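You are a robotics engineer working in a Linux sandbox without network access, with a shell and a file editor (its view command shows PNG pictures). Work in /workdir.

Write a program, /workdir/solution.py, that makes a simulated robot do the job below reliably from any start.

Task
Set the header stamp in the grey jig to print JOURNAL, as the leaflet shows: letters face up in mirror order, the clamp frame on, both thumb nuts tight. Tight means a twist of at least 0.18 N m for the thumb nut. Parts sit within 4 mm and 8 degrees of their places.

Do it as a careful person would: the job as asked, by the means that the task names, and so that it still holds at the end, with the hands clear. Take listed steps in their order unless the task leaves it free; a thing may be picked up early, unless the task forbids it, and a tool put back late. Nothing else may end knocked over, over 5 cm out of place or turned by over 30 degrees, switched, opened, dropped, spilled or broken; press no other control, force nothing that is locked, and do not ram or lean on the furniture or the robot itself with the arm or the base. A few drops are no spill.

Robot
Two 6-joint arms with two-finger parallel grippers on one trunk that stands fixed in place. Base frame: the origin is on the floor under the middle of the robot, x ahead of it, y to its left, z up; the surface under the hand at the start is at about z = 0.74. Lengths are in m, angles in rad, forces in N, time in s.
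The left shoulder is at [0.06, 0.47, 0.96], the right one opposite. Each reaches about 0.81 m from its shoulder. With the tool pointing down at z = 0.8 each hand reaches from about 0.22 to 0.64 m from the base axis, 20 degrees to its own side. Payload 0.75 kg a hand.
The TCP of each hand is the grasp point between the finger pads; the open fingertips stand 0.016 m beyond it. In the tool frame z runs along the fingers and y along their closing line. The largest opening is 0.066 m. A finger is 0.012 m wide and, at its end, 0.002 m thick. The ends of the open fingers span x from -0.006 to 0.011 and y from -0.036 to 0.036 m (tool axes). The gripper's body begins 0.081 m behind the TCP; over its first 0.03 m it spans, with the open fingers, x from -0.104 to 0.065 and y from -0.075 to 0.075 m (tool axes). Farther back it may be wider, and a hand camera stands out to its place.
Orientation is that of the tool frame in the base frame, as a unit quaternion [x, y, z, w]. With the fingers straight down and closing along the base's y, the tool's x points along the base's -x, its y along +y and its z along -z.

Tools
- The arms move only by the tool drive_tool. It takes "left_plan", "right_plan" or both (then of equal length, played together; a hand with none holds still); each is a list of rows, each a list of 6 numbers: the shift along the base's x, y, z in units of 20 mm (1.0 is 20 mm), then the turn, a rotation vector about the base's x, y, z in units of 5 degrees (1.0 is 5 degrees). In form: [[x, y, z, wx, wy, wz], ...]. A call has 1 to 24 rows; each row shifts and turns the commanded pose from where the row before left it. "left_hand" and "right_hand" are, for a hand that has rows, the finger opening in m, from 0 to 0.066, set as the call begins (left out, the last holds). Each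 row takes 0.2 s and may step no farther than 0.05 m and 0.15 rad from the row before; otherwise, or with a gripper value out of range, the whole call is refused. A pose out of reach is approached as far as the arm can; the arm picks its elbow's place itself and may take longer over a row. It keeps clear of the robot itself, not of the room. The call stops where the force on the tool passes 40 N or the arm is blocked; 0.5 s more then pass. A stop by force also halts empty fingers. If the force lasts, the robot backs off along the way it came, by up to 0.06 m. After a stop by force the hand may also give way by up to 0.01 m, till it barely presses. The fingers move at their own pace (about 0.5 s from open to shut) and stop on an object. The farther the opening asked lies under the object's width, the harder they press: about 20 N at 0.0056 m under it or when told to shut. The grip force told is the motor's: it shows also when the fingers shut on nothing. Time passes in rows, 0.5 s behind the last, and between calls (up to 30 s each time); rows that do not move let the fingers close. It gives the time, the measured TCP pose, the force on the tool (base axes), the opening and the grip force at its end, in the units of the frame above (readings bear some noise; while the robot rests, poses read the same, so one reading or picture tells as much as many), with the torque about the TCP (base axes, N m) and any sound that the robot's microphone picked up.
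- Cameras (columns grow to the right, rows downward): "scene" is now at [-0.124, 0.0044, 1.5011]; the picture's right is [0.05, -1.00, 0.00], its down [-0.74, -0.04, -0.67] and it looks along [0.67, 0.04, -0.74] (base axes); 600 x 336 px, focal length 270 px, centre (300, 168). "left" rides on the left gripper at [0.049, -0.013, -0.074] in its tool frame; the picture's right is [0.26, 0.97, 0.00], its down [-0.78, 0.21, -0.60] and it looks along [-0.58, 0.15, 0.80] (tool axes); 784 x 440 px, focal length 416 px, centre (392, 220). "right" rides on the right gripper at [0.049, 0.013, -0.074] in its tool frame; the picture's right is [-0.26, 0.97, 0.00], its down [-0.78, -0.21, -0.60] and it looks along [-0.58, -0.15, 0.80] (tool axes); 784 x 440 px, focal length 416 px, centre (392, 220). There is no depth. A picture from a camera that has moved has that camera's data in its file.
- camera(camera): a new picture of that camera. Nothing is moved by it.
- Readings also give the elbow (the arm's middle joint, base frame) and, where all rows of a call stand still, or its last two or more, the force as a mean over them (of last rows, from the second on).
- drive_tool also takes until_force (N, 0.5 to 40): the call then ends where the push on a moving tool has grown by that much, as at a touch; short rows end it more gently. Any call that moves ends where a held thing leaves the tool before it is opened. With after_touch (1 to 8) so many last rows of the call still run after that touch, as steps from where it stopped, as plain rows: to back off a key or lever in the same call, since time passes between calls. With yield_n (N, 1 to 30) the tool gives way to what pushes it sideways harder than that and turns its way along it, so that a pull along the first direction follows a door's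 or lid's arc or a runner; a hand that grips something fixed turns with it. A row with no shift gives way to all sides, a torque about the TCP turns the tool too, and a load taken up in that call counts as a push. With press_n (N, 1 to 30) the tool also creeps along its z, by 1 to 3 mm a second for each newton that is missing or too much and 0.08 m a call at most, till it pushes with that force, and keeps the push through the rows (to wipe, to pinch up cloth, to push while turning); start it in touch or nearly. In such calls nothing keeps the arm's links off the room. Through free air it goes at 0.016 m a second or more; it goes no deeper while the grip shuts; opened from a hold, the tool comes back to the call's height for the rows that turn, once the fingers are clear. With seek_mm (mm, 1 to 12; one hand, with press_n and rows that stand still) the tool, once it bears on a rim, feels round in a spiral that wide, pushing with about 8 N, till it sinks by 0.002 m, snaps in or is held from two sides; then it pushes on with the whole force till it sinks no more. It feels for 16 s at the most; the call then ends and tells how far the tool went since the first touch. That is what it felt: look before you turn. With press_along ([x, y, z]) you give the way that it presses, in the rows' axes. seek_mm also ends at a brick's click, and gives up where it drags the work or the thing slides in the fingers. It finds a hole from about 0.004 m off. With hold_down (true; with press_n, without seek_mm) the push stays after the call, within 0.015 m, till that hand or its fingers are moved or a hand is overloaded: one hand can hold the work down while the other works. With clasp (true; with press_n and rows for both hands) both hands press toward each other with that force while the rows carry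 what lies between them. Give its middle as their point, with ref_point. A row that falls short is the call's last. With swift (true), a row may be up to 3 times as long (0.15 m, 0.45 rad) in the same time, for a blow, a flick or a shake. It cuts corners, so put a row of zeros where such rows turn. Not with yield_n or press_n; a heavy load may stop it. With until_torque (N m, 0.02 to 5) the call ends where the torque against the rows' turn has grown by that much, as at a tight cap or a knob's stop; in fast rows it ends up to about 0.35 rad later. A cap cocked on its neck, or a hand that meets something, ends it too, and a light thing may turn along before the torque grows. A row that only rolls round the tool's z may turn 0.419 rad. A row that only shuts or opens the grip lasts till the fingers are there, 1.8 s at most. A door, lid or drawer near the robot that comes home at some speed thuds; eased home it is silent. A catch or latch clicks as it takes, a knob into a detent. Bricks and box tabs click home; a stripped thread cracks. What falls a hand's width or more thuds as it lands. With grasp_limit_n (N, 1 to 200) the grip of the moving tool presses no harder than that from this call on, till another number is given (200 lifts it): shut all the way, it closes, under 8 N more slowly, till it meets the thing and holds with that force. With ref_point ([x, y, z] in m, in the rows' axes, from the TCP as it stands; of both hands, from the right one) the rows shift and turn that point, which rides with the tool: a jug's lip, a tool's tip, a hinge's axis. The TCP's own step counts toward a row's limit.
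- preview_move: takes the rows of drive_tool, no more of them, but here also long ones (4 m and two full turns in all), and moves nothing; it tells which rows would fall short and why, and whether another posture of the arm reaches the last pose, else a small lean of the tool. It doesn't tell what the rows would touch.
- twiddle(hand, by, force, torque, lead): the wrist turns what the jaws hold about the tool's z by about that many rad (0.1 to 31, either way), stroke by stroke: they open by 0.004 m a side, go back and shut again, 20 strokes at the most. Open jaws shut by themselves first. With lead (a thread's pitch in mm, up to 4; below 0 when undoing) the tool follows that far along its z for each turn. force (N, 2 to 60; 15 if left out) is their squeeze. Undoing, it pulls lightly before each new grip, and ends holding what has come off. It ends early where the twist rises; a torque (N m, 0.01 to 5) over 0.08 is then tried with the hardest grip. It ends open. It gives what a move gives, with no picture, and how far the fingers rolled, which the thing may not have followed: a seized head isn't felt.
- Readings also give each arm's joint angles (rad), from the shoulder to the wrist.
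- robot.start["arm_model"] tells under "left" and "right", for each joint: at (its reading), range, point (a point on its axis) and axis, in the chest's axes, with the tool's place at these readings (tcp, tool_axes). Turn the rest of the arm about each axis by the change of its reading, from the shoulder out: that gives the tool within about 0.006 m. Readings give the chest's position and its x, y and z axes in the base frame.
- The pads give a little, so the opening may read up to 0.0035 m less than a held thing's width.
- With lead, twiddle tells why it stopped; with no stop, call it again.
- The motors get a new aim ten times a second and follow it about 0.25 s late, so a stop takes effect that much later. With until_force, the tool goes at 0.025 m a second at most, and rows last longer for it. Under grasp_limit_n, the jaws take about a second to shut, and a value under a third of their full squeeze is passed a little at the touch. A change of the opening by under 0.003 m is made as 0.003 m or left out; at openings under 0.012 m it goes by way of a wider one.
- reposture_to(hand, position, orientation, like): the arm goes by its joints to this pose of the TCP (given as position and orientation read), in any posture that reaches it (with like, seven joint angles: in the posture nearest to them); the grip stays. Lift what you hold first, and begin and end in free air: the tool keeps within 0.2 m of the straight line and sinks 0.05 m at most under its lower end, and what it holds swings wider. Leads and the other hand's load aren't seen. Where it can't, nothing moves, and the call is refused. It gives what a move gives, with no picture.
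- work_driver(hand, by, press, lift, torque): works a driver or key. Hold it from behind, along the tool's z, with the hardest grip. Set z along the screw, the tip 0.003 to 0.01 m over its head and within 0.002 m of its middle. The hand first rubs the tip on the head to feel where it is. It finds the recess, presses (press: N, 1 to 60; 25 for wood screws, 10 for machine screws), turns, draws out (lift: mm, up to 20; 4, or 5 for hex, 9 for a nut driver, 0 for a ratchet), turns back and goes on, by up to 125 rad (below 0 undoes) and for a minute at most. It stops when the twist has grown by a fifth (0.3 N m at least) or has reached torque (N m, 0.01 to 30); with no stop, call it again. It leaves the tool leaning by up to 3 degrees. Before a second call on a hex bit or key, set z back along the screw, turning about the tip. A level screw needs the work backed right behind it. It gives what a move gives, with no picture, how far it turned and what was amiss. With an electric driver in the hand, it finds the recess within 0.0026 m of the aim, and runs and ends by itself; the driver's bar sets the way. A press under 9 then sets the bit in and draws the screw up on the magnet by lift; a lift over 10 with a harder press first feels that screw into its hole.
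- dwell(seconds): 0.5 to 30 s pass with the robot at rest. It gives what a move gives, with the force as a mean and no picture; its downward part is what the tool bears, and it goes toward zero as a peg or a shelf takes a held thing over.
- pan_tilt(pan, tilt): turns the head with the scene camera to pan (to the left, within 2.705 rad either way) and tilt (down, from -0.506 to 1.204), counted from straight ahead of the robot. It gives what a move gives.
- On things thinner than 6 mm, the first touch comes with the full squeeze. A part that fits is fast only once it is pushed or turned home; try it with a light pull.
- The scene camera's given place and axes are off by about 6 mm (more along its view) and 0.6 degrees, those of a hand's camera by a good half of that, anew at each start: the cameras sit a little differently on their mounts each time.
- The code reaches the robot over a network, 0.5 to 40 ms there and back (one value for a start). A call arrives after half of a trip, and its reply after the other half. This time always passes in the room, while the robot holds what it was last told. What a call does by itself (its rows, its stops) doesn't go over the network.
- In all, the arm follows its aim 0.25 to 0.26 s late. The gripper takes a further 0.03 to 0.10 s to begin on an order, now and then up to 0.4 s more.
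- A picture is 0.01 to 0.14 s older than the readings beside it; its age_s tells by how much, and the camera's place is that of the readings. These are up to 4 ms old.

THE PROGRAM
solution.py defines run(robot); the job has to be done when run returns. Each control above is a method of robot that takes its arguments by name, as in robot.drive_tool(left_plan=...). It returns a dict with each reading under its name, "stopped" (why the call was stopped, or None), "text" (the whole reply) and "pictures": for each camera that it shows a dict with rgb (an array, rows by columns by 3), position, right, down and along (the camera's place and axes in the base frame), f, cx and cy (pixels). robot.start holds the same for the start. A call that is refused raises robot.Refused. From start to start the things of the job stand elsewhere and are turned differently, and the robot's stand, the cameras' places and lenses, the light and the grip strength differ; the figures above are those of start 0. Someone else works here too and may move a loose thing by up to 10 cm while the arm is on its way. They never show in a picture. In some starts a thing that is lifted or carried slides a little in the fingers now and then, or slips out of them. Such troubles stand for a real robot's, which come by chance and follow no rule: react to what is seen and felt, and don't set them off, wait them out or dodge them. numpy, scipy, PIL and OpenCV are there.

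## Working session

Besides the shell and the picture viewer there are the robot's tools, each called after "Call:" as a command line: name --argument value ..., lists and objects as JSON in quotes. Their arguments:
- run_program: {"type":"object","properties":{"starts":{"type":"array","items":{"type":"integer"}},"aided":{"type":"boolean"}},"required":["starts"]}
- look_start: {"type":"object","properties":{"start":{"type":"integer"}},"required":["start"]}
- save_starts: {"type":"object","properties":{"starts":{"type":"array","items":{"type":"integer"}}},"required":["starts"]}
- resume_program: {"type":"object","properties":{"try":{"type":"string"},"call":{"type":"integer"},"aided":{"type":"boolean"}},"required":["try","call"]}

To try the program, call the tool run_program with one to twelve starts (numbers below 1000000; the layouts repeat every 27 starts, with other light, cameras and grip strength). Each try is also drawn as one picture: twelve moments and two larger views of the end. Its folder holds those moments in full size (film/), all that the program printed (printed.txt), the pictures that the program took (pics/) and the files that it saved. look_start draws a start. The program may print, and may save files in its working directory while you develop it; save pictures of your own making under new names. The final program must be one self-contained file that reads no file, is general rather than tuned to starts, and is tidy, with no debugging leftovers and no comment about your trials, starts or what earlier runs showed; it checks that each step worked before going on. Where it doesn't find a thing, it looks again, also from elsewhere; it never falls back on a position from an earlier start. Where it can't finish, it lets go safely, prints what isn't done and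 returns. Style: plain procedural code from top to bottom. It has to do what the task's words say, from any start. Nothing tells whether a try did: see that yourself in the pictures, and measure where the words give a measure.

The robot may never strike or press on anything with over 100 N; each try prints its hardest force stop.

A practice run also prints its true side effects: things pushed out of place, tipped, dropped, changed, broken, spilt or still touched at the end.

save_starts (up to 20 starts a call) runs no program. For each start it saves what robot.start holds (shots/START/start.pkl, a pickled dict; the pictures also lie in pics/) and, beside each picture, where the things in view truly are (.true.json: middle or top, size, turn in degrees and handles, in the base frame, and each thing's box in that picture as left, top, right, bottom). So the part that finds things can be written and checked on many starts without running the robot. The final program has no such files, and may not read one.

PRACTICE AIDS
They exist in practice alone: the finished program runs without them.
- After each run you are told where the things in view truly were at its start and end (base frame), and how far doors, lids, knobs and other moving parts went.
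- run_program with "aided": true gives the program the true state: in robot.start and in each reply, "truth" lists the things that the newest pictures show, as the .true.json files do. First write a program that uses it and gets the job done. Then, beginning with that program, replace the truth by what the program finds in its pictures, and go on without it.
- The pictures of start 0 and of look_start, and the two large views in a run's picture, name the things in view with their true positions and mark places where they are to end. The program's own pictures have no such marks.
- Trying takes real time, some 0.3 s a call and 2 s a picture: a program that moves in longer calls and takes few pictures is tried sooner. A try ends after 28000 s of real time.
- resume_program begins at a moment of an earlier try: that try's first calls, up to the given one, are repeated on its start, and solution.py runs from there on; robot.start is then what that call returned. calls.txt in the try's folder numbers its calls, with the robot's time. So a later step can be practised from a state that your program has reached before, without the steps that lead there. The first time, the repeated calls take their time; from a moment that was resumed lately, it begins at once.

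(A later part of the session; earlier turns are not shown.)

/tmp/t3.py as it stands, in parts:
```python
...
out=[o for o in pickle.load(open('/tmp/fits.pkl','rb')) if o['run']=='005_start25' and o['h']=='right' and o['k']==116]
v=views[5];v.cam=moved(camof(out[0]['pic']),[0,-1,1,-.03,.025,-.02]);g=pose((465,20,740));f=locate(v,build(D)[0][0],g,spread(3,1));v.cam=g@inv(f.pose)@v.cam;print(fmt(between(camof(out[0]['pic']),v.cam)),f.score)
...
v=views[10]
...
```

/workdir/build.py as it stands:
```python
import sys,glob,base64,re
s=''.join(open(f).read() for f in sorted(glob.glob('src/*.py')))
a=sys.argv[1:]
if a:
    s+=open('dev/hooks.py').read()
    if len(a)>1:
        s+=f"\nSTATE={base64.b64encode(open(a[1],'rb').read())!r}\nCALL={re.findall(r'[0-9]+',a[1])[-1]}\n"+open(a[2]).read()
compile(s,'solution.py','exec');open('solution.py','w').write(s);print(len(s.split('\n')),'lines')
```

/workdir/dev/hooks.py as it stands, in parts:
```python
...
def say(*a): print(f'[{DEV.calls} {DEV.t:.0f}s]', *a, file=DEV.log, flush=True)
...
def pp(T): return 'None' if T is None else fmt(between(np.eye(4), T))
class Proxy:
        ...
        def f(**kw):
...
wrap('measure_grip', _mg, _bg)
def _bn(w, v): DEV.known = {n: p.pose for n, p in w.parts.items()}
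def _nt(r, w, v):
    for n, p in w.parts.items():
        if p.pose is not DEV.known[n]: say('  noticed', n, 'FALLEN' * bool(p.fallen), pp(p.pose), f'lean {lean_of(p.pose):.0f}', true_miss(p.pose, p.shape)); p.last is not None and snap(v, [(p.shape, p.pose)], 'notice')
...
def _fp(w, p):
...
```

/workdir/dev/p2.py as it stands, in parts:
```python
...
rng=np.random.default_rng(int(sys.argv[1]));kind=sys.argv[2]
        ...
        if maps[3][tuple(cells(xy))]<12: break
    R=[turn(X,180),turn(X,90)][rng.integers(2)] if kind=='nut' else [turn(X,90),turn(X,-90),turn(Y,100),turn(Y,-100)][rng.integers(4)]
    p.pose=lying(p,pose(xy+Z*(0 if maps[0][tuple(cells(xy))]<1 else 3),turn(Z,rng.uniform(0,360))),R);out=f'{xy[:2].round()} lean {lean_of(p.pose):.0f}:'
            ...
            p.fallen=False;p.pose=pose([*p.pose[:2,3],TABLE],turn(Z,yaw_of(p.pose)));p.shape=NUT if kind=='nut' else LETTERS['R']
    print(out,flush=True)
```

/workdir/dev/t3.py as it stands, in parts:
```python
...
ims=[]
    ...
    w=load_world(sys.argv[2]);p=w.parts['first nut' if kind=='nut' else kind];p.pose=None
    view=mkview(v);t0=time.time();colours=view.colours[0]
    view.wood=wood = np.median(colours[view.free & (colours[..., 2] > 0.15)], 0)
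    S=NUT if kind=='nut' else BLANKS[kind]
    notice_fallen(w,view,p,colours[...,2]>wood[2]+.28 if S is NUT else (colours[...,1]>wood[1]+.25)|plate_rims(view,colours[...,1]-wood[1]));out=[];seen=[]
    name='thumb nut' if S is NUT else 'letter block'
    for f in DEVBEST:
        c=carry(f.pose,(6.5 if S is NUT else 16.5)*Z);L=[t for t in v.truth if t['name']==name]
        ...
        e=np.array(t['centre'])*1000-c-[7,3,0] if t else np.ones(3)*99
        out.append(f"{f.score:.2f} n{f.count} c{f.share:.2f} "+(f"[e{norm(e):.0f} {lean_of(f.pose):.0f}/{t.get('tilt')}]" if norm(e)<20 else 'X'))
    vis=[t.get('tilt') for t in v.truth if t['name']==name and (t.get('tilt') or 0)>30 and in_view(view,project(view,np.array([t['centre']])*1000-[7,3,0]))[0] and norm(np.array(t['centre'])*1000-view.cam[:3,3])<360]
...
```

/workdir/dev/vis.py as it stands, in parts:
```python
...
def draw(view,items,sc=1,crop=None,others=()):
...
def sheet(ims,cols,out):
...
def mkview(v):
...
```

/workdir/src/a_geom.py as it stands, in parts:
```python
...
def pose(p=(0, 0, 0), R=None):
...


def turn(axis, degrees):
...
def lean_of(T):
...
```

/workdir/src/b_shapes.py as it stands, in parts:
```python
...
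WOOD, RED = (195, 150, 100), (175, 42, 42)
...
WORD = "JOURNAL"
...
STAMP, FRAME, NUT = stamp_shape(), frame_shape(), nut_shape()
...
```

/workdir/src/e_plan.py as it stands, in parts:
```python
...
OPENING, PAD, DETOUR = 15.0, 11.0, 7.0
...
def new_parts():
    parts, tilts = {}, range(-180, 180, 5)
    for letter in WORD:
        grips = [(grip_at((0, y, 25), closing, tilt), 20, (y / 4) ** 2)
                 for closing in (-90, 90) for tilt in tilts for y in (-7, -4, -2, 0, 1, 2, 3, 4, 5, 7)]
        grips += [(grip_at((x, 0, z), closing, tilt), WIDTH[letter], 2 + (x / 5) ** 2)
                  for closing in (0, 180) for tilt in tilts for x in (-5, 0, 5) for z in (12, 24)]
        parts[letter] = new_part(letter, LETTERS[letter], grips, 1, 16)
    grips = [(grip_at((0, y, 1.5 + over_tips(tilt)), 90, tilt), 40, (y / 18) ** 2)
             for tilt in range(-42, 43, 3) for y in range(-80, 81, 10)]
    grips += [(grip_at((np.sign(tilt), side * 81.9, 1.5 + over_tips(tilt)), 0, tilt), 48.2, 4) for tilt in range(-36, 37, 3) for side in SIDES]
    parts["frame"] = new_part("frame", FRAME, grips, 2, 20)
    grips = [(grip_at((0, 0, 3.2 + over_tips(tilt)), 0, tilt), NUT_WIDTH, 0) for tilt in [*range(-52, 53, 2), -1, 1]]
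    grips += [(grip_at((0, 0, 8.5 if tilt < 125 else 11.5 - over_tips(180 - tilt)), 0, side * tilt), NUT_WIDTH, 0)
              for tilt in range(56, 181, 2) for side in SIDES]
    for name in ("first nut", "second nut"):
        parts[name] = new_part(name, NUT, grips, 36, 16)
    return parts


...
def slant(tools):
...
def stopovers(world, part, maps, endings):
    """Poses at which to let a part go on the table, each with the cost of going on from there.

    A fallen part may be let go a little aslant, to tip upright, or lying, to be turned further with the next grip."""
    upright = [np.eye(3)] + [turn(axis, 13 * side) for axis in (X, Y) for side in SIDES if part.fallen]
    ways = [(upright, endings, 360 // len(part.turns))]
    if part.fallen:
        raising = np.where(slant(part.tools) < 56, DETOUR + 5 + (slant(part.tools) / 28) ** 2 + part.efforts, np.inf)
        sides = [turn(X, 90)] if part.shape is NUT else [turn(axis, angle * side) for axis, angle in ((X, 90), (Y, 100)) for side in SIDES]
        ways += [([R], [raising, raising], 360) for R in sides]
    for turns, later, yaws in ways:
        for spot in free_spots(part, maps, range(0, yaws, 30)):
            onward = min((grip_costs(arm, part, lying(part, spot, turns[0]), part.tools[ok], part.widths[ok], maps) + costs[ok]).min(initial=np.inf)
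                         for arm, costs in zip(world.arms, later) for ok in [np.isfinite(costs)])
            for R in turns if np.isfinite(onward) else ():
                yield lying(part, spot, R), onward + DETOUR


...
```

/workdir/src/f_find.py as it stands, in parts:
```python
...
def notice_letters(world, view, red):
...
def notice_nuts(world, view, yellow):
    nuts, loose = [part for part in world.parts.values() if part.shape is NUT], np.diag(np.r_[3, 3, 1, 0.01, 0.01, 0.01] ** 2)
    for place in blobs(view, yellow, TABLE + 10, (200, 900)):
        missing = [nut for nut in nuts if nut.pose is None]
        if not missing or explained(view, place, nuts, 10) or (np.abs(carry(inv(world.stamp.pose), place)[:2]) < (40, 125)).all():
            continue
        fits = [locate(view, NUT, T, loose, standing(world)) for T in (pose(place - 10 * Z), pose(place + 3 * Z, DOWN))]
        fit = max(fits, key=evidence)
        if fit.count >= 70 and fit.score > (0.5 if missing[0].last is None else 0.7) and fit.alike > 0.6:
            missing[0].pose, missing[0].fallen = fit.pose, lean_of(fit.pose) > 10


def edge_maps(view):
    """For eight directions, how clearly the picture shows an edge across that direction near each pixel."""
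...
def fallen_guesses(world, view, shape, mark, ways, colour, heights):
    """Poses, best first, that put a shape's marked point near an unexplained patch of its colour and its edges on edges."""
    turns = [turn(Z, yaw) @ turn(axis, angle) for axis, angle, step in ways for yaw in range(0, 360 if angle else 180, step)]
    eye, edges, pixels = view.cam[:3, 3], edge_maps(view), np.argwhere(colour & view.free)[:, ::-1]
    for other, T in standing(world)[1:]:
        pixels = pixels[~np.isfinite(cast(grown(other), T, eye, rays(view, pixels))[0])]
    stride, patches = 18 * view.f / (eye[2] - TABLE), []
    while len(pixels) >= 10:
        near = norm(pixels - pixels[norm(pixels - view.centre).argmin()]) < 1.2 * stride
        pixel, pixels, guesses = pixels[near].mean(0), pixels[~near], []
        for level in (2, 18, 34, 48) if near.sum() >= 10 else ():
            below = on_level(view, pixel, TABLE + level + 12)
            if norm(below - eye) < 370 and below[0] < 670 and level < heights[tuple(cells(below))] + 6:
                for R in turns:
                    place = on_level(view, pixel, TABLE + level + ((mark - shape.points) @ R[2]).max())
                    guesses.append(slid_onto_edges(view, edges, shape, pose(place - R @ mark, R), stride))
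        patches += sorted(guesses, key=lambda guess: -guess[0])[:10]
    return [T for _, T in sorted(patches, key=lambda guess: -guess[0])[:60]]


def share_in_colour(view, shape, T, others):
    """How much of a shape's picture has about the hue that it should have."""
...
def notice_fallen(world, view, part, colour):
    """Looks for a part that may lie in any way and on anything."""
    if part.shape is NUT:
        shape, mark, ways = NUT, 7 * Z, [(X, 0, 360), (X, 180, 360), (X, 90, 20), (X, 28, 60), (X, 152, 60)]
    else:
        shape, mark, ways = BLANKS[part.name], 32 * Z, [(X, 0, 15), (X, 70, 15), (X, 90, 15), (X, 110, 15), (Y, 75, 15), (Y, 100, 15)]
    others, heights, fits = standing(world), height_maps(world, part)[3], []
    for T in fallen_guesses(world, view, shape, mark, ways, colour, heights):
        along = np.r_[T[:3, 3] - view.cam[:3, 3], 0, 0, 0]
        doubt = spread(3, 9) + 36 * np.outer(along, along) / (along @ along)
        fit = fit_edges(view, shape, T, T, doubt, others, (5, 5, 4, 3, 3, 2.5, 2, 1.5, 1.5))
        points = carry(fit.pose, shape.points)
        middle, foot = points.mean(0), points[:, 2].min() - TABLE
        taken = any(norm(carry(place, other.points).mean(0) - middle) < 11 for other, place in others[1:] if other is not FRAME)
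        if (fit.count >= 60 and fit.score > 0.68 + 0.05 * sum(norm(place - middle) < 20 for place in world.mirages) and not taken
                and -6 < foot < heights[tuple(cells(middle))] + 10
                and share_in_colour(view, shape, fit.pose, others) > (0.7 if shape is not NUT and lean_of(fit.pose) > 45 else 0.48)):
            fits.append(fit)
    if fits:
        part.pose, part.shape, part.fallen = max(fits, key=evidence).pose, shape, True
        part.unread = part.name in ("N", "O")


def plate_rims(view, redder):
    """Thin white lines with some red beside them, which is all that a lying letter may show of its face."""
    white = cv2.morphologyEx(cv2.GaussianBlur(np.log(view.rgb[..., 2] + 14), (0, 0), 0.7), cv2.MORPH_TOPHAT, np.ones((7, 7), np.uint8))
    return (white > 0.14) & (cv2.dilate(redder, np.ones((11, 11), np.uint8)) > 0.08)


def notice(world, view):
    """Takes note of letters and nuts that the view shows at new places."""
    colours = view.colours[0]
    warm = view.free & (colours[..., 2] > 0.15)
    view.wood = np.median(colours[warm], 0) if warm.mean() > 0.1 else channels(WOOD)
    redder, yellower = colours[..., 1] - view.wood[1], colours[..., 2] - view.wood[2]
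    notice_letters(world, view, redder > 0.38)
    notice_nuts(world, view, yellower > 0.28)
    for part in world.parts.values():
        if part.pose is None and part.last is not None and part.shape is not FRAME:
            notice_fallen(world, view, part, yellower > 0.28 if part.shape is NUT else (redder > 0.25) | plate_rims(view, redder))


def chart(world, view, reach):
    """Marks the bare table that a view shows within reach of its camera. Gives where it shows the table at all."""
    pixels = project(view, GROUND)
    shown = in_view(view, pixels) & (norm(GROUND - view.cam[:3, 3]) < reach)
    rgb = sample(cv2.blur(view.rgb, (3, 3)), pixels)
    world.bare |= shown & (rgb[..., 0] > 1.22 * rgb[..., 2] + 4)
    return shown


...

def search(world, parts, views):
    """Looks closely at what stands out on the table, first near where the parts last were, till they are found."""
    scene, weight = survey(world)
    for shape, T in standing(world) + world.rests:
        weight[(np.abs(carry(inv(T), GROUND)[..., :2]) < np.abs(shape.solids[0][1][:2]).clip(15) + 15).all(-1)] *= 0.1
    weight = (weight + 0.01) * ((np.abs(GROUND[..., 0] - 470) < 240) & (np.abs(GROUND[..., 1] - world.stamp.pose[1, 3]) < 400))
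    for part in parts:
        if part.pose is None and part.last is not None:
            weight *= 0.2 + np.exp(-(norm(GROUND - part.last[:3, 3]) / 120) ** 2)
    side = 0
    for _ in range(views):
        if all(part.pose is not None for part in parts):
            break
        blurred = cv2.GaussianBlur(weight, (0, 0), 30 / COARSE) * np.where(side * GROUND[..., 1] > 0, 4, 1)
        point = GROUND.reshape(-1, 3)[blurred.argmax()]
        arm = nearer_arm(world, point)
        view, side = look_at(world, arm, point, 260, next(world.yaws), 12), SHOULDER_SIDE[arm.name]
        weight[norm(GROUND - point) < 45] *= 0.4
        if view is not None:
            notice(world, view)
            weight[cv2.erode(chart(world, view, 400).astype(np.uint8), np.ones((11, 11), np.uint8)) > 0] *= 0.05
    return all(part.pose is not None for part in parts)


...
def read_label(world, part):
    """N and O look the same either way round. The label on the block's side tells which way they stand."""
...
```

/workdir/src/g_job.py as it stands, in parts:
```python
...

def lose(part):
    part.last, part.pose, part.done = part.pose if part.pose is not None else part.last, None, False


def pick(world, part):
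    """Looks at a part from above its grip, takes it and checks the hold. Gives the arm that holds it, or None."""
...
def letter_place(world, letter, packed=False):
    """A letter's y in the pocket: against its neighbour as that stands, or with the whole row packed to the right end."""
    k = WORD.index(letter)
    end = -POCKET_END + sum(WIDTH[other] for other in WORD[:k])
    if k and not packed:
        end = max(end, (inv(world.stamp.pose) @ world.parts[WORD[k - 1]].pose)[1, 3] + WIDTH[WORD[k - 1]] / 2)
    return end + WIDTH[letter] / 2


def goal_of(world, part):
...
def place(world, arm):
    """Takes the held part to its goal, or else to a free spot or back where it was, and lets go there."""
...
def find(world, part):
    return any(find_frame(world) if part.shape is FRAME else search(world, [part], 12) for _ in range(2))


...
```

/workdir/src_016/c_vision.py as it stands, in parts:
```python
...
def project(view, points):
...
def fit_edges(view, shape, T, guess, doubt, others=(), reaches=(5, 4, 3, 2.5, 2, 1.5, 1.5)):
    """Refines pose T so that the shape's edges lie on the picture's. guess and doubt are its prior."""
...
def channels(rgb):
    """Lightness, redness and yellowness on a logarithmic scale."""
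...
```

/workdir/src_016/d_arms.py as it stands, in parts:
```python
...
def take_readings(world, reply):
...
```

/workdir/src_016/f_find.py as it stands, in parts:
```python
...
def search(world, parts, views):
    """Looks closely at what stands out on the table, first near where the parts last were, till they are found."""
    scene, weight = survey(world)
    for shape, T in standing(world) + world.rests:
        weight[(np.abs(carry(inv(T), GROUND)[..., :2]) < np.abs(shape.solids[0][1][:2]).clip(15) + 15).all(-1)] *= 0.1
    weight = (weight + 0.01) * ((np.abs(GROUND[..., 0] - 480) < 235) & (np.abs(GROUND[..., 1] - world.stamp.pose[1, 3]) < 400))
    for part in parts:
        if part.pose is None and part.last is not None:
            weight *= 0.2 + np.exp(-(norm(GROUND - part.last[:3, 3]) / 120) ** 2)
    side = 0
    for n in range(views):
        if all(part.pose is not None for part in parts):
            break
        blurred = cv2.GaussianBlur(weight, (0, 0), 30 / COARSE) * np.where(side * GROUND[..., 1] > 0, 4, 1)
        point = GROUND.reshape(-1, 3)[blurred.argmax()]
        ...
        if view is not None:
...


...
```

```bash
cd /workdir && cut -c1-210 runs/019_start9/log.txt | grep -v -E "   miss|stamp (left|right)" | head -120; ls runs/019_start9/*.jpg | tr '\n' ' '
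```

```text
[234 470s]     travel left True [402. 134. 904.] miss -0.7 -0.3 -2.5 0.5 1.0 -0.4 gap 65.6
[235 470s]   noticed R FALLEN 550.6 184.8 753.3 72.6 7.8 10.6 lean 73 | truth-est [ 8.   2.6 -1.2] yaw -1.3 tilt 73
[235 470s]   noticed first nut FALLEN 442.2 115.0 753.3 0.0 179.9 -0.1 lean 180 | truth-est [ 7.8  3.  -0.8] yaw -10.2 tilt 180
[235 470s]  plan first nut left cost 31.0 final False w 25.5 tool in part [ 4.5 -5.4 -4.6] z [-0.41  0.49  0.77] x [-0.5  0.6 -0.6] to 365.0 76.5 752.6 69.3 69.3 -69.3 lean 90
[236 504s]     travel left True [398.  63. 830.] miss -0.5 -0.6 -1.4 -0.2 0.3 0.2 gap 65.6
[237 504s]   refind first nut True score 0.83 alike 0.77 n 166 moved -0.3 0.1 1.5 0.6 -0.8 0.0 | truth-est [ 8.   2.9 -2.2] yaw 58.8 tilt 180
[237 504s]  SEATED first nut False -65.4 239.9 -37.3 -0.0 179.0 0.8 in stamp -65.5 147.7 14.7 -0.1 179.0 0.8
[238 536s]    line_up True -0.5 -1.2 0.6 -0.0 -0.0 0.1 z 18.7
[239 537s]    sink -1.1 -0.4 -0.2 -0.1 -0.1 -0.1 in stamp -66.6 147.3 14.6 0.1 179.0 0.7
[240 538s]    fingers 0 -> 24.6 force 24.5
[240 538s]  plan left left cost 27.8 final False w 25.5 tool in part [ 5.7 -5.7 -4. ] z [-0.42  0.49  0.76] x [-0.5  0.6 -0.6] to 365.0 76.5 752.6 37.9 -104.1 104.1 lean 90
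[241 545s]     travel left True [364.  80. 786.] miss 0.2 -0.7 1.1 0.2 -0.4 -0.0 gap 24.6
[242 545s]   grip True score 0.63 alike 0.00 n 130 moved -0.7 1.3 0.0 0.1 0.0 -0.2 gap 24.6 | truth-est [ 7.8 -0.1 -0.3] yaw -52.2 tilt 89
[243 547s]    line_up True 1.0 -0.1 1.3 -0.0 -0.5 0.2 z 17.6
[244 548s]    sink -1.0 -3.1 6.5 -0.6 0.8 0.5 in stamp -143.3 106.1 16.6 38.8 -103.0 104.4
[245 549s]    fingers 40.5 -> 40.2 force 0.0
[246 552s]     travel left True [364.  80. 786.] miss 1.2 0.4 -0.6 -0.1 0.0 -0.1 gap 40.5
[247 553s]    fingers 66.0 -> 65.6 force 0.1
[249 571s]     travel left True [300. 400. 980.] miss -1.8 0.9 0.6 -0.7 -0.2 0.3 gap 65.6
[252 577s]     travel left True [324. 103. 904.] miss -0.5 0.4 -0.8 0.5 -0.1 -0.2 gap 65.6
[253 577s]   noticed N FALLEN 332.2 89.3 749.7 4.0 126.0 125.1 lean 90 | truth-est [ 8.8  2.2 -0.6] yaw 0.5 tilt 90
[253 577s]   noticed first nut FALLEN 371.2 71.1 753.4 88.6 -0.8 -0.8 lean 89 | truth-est [ 8.9  1.4 -0.5] yaw -89.0 tilt 90
[253 577s]  plan first nut right cost 10.7 final False w 25.5 tool in part [ 0.   9.1 14.7] z [-0.   -0.83 -0.56] x [ 0.   0.6 -0.8] to 363.1 -5.0 741.7 0.0 13.0 0.0 lean 13
[254 610s]     travel left True [300. 400. 980.] miss 0.7 -0.0 0.7 -0.1 -0.2 0.0 gap 65.6
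[255 614s]     travel right True [370.  13. 831.] miss -1.3 -1.2 -6.5 1.3 0.3 -0.1 gap 65.6
[256 614s]   refind first nut True score 0.73 alike 0.74 n 163 moved 0.6 -0.4 0.0 0.9 -0.0 0.5 | truth-est [ 8.2  1.7 -0.4] yaw -89.5 tilt 90
[256 614s]  SEATED first nut False -135.4 195.5 -38.6 89.6 -0.4 -0.4 in stamp -135.4 103.4 13.4 89.6 -0.4 -0.4
[258 621s]    line_up True -0.6 0.4 0.2 -0.3 0.1 -0.0 z 17.4
[259 622s]    sink -1.6 -1.0 -2.2 -0.5 0.2 0.0 in stamp -137.0 102.4 11.2 89.0 -0.2 -0.6
[260 623s]    fingers 0 -> 24.3 force 24.7
[260 623s]  plan right right cost 9.4 final False w 25.5 tool in part [-0.5  7.6 15.2] z [-0.   -0.83 -0.56] x [ 0.   0.6 -0.8] to 363.1 -5.0 741.7 10.2 10.2 89.6 lean 13
[261 630s]     travel right True [359.  -5. 783.] miss 0.1 -0.0 0.3 0.3 0.2 -0.1 gap 24.3
[262 630s]   grip True score 0.73 alike 0.00 n 118 moved 0.7 -0.1 -0.1 0.1 -1.0 -0.0 gap 24.3 | truth-est [ 7.8  2.1 -0.2] yaw -15.9 tilt 14
[263 631s]    line_up True 1.1 -0.4 -0.2 -0.0 0.2 -0.1 z 6.7
[264 632s]    sink 1.0 -1.1 2.5 -0.0 -0.0 0.0 in stamp -143.1 26.5 1.8 10.1 10.2 89.6
[265 633s]    fingers 40.5 -> 40.0 force 0.1
[266 636s]     travel right True [359.  -5. 783.] miss -0.2 0.7 -0.0 -0.1 -0.2 -0.3 gap 40.5
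[267 637s]    fingers 66.0 -> 65.9 force 0.0
[269 651s]     travel right True [ 300. -400.  980.] miss -2.4 -0.2 2.0 0.2 -0.0 0.4 gap 65.9
[272 657s]     travel right True [338.   6. 906.] miss 2.7 -1.3 -3.5 -0.1 0.2 -0.1 gap 65.9
[273 657s]   noticed L FALLEN 455.5 -26.9 754.3 -4.6 76.0 -5.6 lean 76 | truth-est [-5.5  3.9 -2.3] yaw 5.6 tilt 180
[273 657s]   noticed first nut FALLEN 362.4 -6.4 739.1 3.8 2.7 0.3 lean 5 | truth-est [8.3 1.8 0.4] yaw 74.7 tilt 0
[273 657s]   noticed second nut FALLEN 495.6 -103.8 788.8 0.2 -174.3 -43.2 lean 152 | truth-est [ 8.4  2.8 -1. ] yaw -9.6 tilt 151
[273 657s]  plan first nut right cost 7.0 final False w 25.5 tool in part [-0.2  0.3 19.4] z [ 0.02 -0.03 -1.  ] x [-0.5  0.9 -0. ] to 365.0 -5.0 740.0 0.0 0.0 170.0 lean 0
[274 690s]     travel right True [365. -10. 831.] miss -0.8 1.6 1.0 0.3 -0.2 0.0 gap 65.9
[275 690s]   refind first nut True score 0.75 alike 0.63 n 138 moved 0.1 -0.1 0.4 -0.2 0.0 0.1 | truth-est [ 8.2  1.8 -0. ] yaw 74.6 tilt 0
[275 690s]  SEATED first nut False -144.8 118.2 -52.5 3.7 2.7 0.4 in stamp -144.8 26.1 -0.5 3.7 2.7 0.4
[276 695s]    line_up True 0.4 -0.3 -0.4 -0.2 0.2 -0.2 z 3.5
[277 696s]    sink 0.4 -0.5 0.4 -0.2 0.2 -0.2 in stamp -144.4 25.6 -0.1 3.5 2.9 0.1
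[278 697s]    fingers 0 -> 24.3 force 25.1
[278 697s]  plan right right cost 7.0 final False w 25.5 tool in part [ 0.3 -0.  19. ] z [ 0.01 -0.03 -1.  ] x [-0.5  0.9 -0. ] to 365.0 -5.0 740.0 0.0 0.0 170.0 lean 0
[280 706s]     travel right True [365.  -5. 784.] miss -1.0 -1.5 0.1 -0.0 0.1 0.1 gap 24.3
[281 706s]   grip True score 0.62 alike 0.00 n 98 moved -0.1 -0.3 0.2 -0.1 -0.3 -0.0 gap 24.3 | truth-est [8.1 2.7 0.2] yaw 74.9 tilt 4
[282 708s]    line_up True 0.3 0.4 0.4 -0.2 -0.1 0.1 z 5.0
[283 709s]    sink -0.0 -0.3 2.8 -0.1 -0.2 0.1 in stamp -142.3 27.3 0.3 -0.3 0.1 170.1
[284 710s]    fingers 40.5 -> 40.2 force 0.1
[285 713s]     travel right True [365.  -5. 784.] miss -0.6 -0.3 0.2 0.1 -0.1 0.3 gap 40.2
[286 714s]    fingers 66.0 -> 65.9 force 0.1
[287 714s]   noticed first nut FALLEN 365.6 -4.8 739.1 -3.4 -2.5 -0.1 lean 4 | truth-est [7.7 2.4 0.5] yaw 65.1 tilt 0
[287 714s]  plan first nut left cost 7.0 final False w 25.5 tool in part [ 0.2 -0.3 19.4] z [-0.02  0.03 -1.  ] x [-0.6  0.8  0. ] to 365.0 -5.0 740.0 0.0 0.0 170.0 lean 0
[288 728s]     travel right True [ 300. -400.  980.] miss 0.1 1.2 2.4 0.1 -0.4 -0.5 gap 65.9
[289 732s]     travel left True [363.  -2. 830.] miss -0.8 0.4 -2.1 0.3 0.1 0.3 gap 65.6
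[290 732s]   refind first nut True score 0.76 alike 0.64 n 138 moved -0.8 -0.0 0.5 0.8 1.4 -0.5 | truth-est [ 8.4  2.5 -0.1] yaw 65.5 tilt 0
[290 732s]  SEATED first nut False -142.6 119.8 -52.4 -2.6 -1.1 -0.5 in stamp -142.6 27.7 -0.4 -2.6 -1.1 -0.5
[291 745s]    line_up True -0.5 -0.2 -0.3 0.0 0.0 -0.1 z 3.6
[292 746s]    sink -1.3 0.9 -1.6 0.2 0.2 -0.0 in stamp -143.9 28.6 -2.0 -2.3 -0.9 -0.1
[293 747s]    fingers 0 -> 24.6 force 25.2
[293 747s]  plan left left cost 7.0 final False w 25.5 tool in part [-0.7  0.1 17.7] z [-0.03  0.03 -1.  ] x [-0.6  0.8  0. ] to 365.0 -5.0 740.0 -0.0 -0.0 -150.0 lean 0
[295 755s]     travel left True [366.  -5. 783.] miss 1.2 -0.7 0.0 0.0 0.1 0.0 gap 24.6
[296 755s]   grip True score 0.78 alike 0.00 n 99 moved 0.6 0.1 0.6 -1.6 -3.5 -0.0 gap 24.6 | truth-est [ 7.6  2.4 -0.1] yaw 64.0 tilt 2
[297 757s]    line_up True -1.0 1.7 -1.5 0.5 0.2 0.1 z 5.0
[298 758s]    sink -0.4 0.7 2.7 0.3 -0.0 -0.2 in stamp -142.8 28.2 0.2 0.2 0.4 -150.2
[299 759s]    fingers 40.5 -> 39.4 force 0.0
[300 761s]     travel left True [366.  -5. 783.] miss 0.7 -0.6 0.1 -0.4 -0.1 0.0 gap 40.8
[301 762s]    fingers 66.0 -> 65.6 force 0.0
[302 762s]   noticed first nut  364.3 -4.5 740.1 -0.0 -0.1 0.0 lean 0 | truth-est [ 7.7  2.5 -0.6] yaw -87.0 tilt 0
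[302 762s] STOOD first nut 364.3 -4.5 740.1 -0.0 -0.1 0.0 False
[302 762s] PART first nut real 583s cpu 252s
[302 762s] Traceback (most recent call last):
  File "solution.py", line 1695, in run
    experiment(w)
    ~~~~~~~~~~^^^
  File "solution.py", line 1715, in experiment
    p.goal = goal_of(w, p); arm = pick(w, p)
             ~~~~~~~^^^^^^
  File "solution.py", line 1358, in goal_of
    return world.stamp.pose @ pose((0, letter_place(world, part.name), FLOOR))
                                       ~~~~~~~~~~~~^^^^^^^^^^^^^^^^^^
  File "solution.py", line 1352, in letter_place
    end = max(end, (inv(world.stamp.pose) @ world.parts[WORD[k - 1]].pose)[1, 3] + WIDTH[WORD[k - 1]] / 2)
                    ~~~~~~~~~~~~~~~~~~~~~~^~~~~~~~~~~~~~~~~~~~~~~~~~~~~~~
ValueError: matmul: Input operand 1 does not have enough dimensions (has 0, gufunc core with signature (n?,k),(k,m?)->(n?,m?) requires 1)

[302 762s] END real 583s cpu 252s
runs/019_start9/d235_notice.jpg runs/019_start9/d237_refind.jpg runs/019_start9/d242_grip.jpg runs/019_start9/d253_notice.jpg runs/019_start9/d256_refind.jpg runs/019_start9/d262_grip.jpg runs/019_start9/d273_notice.jpg runs/019_start9/d275_refind.jpg runs/019_start9/d281_grip.jpg runs/019_start9/d287_notice.jpg runs/019_start9/d290_refind.jpg runs/019_start9/d296_grip.jpg runs/019_start9/d302_notice.jpg 
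```

```bash
cd /workdir && cat > dev/ed.py <<'E'
def edit(p, pairs):
    s=open(p).read()
    for a,b in pairs:
        if isinstance(a,tuple): a=s[s.index(a[0]):s.index(a[1],s.index(a[0])) if a[1] else None]
        assert a in s,a
        s=s.replace(a,b)
    open(p,'w').write(s)
E
python3 - <<'E'
exec(open('dev/ed.py').read())
edit('src/f_find.py',[
("(Y, 75, 15), (Y, 100, 15)]","(Y, 75, 15), (Y, 100, 15), (X, 180, 15)]"),
("for yaw in range(0, 360 if angle else 180, step)]","for yaw in range(0, 360 if angle % 180 else 180, step)]"),
("(0.5 if missing[0].last is None else 0.7)","(0.5 if missing[0].last is None else 0.6)"),
('''        part.pose, part.shape, part.fallen = max(fits, key=evidence).pose, shape, True
        part.unread = part.name in ("N", "O")
''','''        part.pose, part.shape, part.unread = max(fits, key=evidence).pose, shape, part.name in ("N", "O")
        part.fallen = shape is not NUT or lean_of(part.pose) > 9
        if not part.fallen:
            part.pose = pose(part.pose[:3, 3])
'''),
])
edit('src/e_plan.py',[
("for closing in (-90, 90) for tilt in tilts for y in","for closing in (-90, 90) for tilt in range(-115, 116, 5) for y in"),
(("        raising = np.where(","    for turns, later, yaws"),'''        sides = [(X, 90), (X, 180)] if part.shape is NUT else [(X, 90), (X, -90), (Y, 100), (Y, -100), (X, 180)]
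        for axis, angle in sides:
            quarters = round(abs(angle) / 90)
            left = slant(part.tools) - 90 * (quarters - 1)
            raising = np.where(left < 56, quarters * (DETOUR + 8) + (left / 28) ** 2 + part.efforts, np.inf)
            ways.append(([turn(axis, angle)], [raising, raising], 360 if abs(angle) < 180 else 360 // len(part.turns)))
'''),
])
edit('dev/t3.py',[("for f in DEVBEST:","for f in sorted(GOOD,key=evidence)[::-1]:"),("ims=[]\n","ims=[];GOOD=[];_s=share_in_colour;_f=fit_edges;LAST=[0]\ndef fit_edges(*a):\n    LAST[0]=_f(*a);return LAST[0]\ndef share_in_colour(*a):\n    LAST[0].share=_s(*a);GOOD.append(LAST[0]);return LAST[0].share\n"),
("view=mkview(v);t0","GOOD.clear();view=mkview(v);t0"),
("        out.append(","        u=np.clip(project(view,c).astype(int),55,(729,385));im=draw(view,[(S,f.pose)],2,(u[0]-55,u[1]-55,u[0]+55,u[1]+55));cv2.putText(im,f'{v.call} {f.score:.2f}',(2,12),0,.45,(0,255,255));ims.append(im)\n        out.append("),
("flush=True)\n","flush=True)\nif ims: sheet(ims,7,'v/a.png')\n")])
edit('dev/p2.py',[("turn(Y,-100)][rng.integers(4)]","turn(Y,-100),turn(X,180),turn(X,180),turn(X,180)][rng.integers(7)]")])
E
export OMP_NUM_THREADS=1; python3 dev/p2.py 2 R 12 > v/R.txt 2>&1 & python3 dev/t3.py 019_start9 runs/016_start9/state_end.pkl R 235 253 273; python3 dev/p2.py 2 nut 6; wait; cat v/R.txt
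```

```text
235 12s [73, 52] 0.85 n95 c0.86 [e2 73/73]
253 11s [180, 73, 90] 0.85 n94 c0.97 [e2 96/90]
273 16s [180, 52] 0.82 n82 c1.00 [e1 178/180] | 0.76 n83 c0.97 [e12 72/180]
[ 338. -154.] lean 180: [r c34 40>50 lean 90 2s] [l c11 39>39 lean 13 2s] [r c0 1>1 lean 0 1s]
[440.  55.] lean 90: [l c30 20>0 lean 90 2s] [r c11 42>35 lean 13 2s] [r c0 0>0 lean 0 1s]
[ 277. -168.] lean 180: [r c34 40>50 lean 90 1s] [l c11 39>39 lean 13 1s] [r c0 1>1 lean 0 1s]
[ 305. -122.] lean 90: [r c11 38>39 lean 13 2s] [r c0 1>1 lean 0 1s]
[387.  47.] lean 90: [l c11 39>39 lean 13 2s] [r c0 1>1 lean 0 1s]
[ 377. -270.] lean 90: [r c16 28>51 lean 13 2s] [r c0 0>0 lean 0 1s]
[ 338. -153.] lean 100: [r c23 40>47 lean 13 3s] [r c5 15>15 lean 0 1s]
[440.  55.] lean 180: [l c38 30>50 lean 100 3s] [r c15 45>42 lean 13 3s] [r c2 0>0 lean 0 1s]
[ 277. -168.] lean 90: [r c16 35>42 lean 13 3s] [r c5 15>15 lean 0 1s]
[ 305. -123.] lean 180: [l c37 45>35 lean 100 4s] [r c15 45>42 lean 13 3s] [r c2 0>0 lean 0 1s]
[387.  47.] lean 180: [l c37 45>35 lean 100 3s] [l c19 45>42 lean 13 3s] [r c5 15>15 lean 0 1s]
[ 377. -270.] lean 180: [r c37 40>40 lean 100 3s] [l c16 35>52 lean 13 3s] [r c2 0>0 lean 0 1s]
[413. 202.] lean 180: [l c37 45>35 lean 100 3s] [l c19 35>52 lean 13 3s] [r c5 15>15 lean 0 1s]
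[ 537. -100.] lean 180: [r c41 30>50 lean 100 3s] [l c16 35>52 lean 13 3s] [r c2 0>0 lean 0 0s]
[ 292. -270.] lean 180: [r c37 35>45 lean 100 3s] [r c19 40>47 lean 13 3s] [r c5 15>15 lean 0 1s]
[464. 127.] lean 90: [l c31 5>5 lean 90 4s] [r c12 40>37 lean 13 3s] [r c2 0>0 lean 0 1s]
[382. -23.] lean 180: [r c39 30>50 lean 100 3s] [r c19 40>47 lean 13 3s] [r c5 15>15 lean 0 1s]
[391. 153.] lean 180: [l c37 45>35 lean 100 3s] [r c15 45>42 lean 13 4s] [r c2 0>0 lean 0 1s]
```

View /workdir/v/a.png

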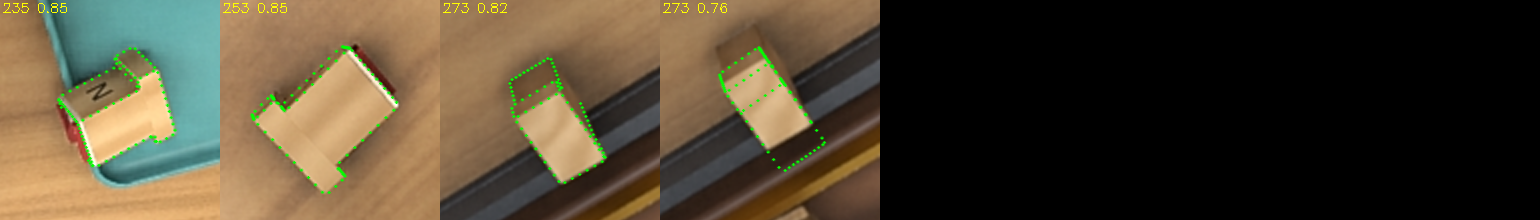

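```bash
cd /workdir && python3 - <<'E'
exec(open('dev/ed.py').read())
edit('src/f_find.py',[
(('def plate_rims(','def chart('),'''def letter_signs(view, redder, yellower, thorough):
    """Red, or a thin white line with some red beside it, which is all that a lying letter may show of its face.

    One that stands on its face shows only wooden corners."""
    white = cv2.morphologyEx(cv2.GaussianBlur(np.log(view.rgb[..., 2] + 14), (0, 0), 0.7), cv2.MORPH_TOPHAT, np.ones((7, 7), np.uint8))
    signs = (redder > 0.25) | (white > 0.14) & (cv2.dilate(redder, np.ones((11, 11), np.uint8)) > 0.08)
    if thorough:
        edges = edge_maps(view)
        signs |= (np.minimum(edges[:4], edges[4:]).max(0) > 0.25) & (np.abs(redder) < 0.2) & (np.abs(yellower) < 0.2)
    return signs


def notice(world, view, thorough=False):
    """Takes note of letters and nuts that the view shows at new places."""
    colours = view.colours[0]
    warm = view.free & (colours[..., 2] > 0.15)
    view.wood = np.median(colours[warm], 0) if warm.mean() > 0.1 else channels(WOOD)
    redder, yellower = colours[..., 1] - view.wood[1], colours[..., 2] - view.wood[2]
    notice_letters(world, view, redder > 0.38)
    notice_nuts(world, view, yellower > 0.28)
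    for part in world.parts.values():
        if part.pose is None and part.last is not None and part.shape is not FRAME:
            notice_fallen(world, view, part, yellower > 0.28 if part.shape is NUT else letter_signs(view, redder, yellower, thorough))


'''),
("    for _ in range(views):\n        if all(part","    for n in range(views):\n        if all(part"),
("            notice(world, view)\n            weight[cv2","            notice(world, view, thorough or n >= 8)\n            weight[cv2"),
("def search(world, parts, views):","def search(world, parts, views, thorough=False):"),
])
edit('src/g_job.py',[
("search(world, [part], 12) for _ in range(2))","search(world, [part], 12, again) for again in (False, True))"),
("            lose(part)\n        notice(world, view)\n","            lose(part)\n        notice(world, view, part.fallen)\n"),
])
edit('dev/t3.py',[("(colours[...,1]>wood[1]+.25)|plate_rims(view,colours[...,1]-wood[1]))","letter_signs(view,colours[...,1]-wood[1],colours[...,2]-wood[2],True)&~letter_signs(view,colours[...,1]-wood[1],colours[...,2]-wood[2],False))")])
edit('dev/hooks.py',[("def _bn(w, v):","def _bn(w, v, *a):"),("def _nt(r, w, v):","def _nt(r, w, v, *a):")])
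E
export OMP_NUM_THREADS=1; python3 dev/t3.py 016_start9 runs/016_start9/state_end.pkl R 151 184 215 > v/R.txt & python3 dev/t3.py 019_start9 runs/016_start9/state_end.pkl R 235 253 273; wait; cat v/R.txt
```

```text
235 51s [73, 52] 0.84 n95 c0.86 [e1 73/73]
253 43s [180, 73, 90] 0.91 n95 c0.99 [e2 178/180] | 0.82 n99 c0.97 [e1 91/90]
273 52s [180, 52] 
151 40s [100] 0.83 n97 c0.98 [e1 100/100] | 0.72 n61 c0.59 X
184 26s [100] 0.72 n84 c1.00 [e6 102/100]
215 6s [] 
```

```bash
cd /workdir && python3 - <<'E'
exec(open('dev/ed.py').read())
edit('src/g_job.py',[("    if k and not packed:","    if k and not packed and world.parts[WORD[k - 1]].pose is not None:")])
E
cat > dev/x5.py <<'E'

def experiment(w):
    take_readings(w, w.robot.start)
    for n in ('L', 'R', 'N', 'A', 'L', 'second nut'):
        p = w.parts[n]
        for _ in range(5):
            if p.pose is None and not search(w, [p], 6): break
            if not p.fallen: break
            p.goal = goal_of(w, p); arm = pick(w, p)
            if arm is not None: place(w, arm)
        say('STOOD', n, pp(p.pose), p.fallen)
        if p.unread and p.pose is not None and not p.fallen: read_label(w, p)
        _fp(w, p)
E
python3 build.py dev runs/019_start9/state_302.pkl dev/x5.py; wc -l runs/019_start9/calls.txt
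```

```text
1728 lines
302 runs/019_start9/calls.txt
```

Call:
resume_program --try "019_start9" --call 302 --aided true

```text
start 9: the program ran to its end; ended at 1582 s after 243 calls; force stops 0; side effects: none; picture: runs/020_start9/film.png
truly, at the start (base frame, m): letter block middle [0.493, 0.182, 0.76], turned -80.0 degrees; letter block middle [0.466, -0.248, 0.76], turned -87.0 degrees; letter block middle [0.532, -0.244, 0.76], turned -87.0 degrees; letter block middle [0.469, -0.298, 0.76], turned -87.0 degrees; letter block middle [0.558, 0.194, 0.76], turned -80.0 degrees; letter block middle [0.484, 0.231, 0.76], turned -80.0 degrees; letter block middle [0.549, 0.243, 0.76], turned -80.0 degrees; clamp frame middle [0.61, -0.023, 0.758], turned -83.0 degrees; thumb nut middle [0.647, 0.208, 0.746], turned -46.0 degrees; thumb nut middle [0.697, -0.153, 0.746], turned -58.0 degrees; teal type tray middle [0.521, 0.212, 0.745], turned -80.0 degrees; header stamp block middle [0.515, -0.03, 0.772], turned -90.0 degrees; blue type tray middle [0.501, -0.271, 0.745], turned -87.0 degrees
truly, at the end (base frame, m): letter block middle [0.515, -0.076, 0.786], turned -90.0 degrees; letter block middle [0.515, -0.061, 0.786], turned -90.0 degrees; letter block middle [0.515, -0.043, 0.786], turned -90.0 degrees; letter block middle [0.466, -0.023, 0.756], turned -91.0 degrees; letter block middle [0.403, -0.077, 0.748], turned -1.0 degrees; letter block middle [0.312, -0.064, 0.749], turned 120.0 degrees; clamp frame middle [0.61, -0.023, 0.758], turned -83.0 degrees; thumb nut middle [0.402, 0.073, 0.746], turned -120.0 degrees; thumb nut middle [0.293, 0.025, 0.753], turned 119.0 degrees; teal type tray middle [0.521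, 0.212, 0.745], turned -80.0 degrees; header stamp block middle [0.515, -0.03, 0.772], turned -90.0 degrees; fountain pen cap middle [0.478, -0.52, 0.777], turned -90.0 degrees; frame rest middle [0.61, -0.023, 0.747], turned -83.0 degrees; fountain pen cap middle [0.478, -0.565, 0.777], turned -90.0 degrees; nib section middle [0.535, -0.52, 0.784], turned 90.0 degrees; blue type tray middle [0.501, -0.271, 0.745], turned -87.0 degrees
```

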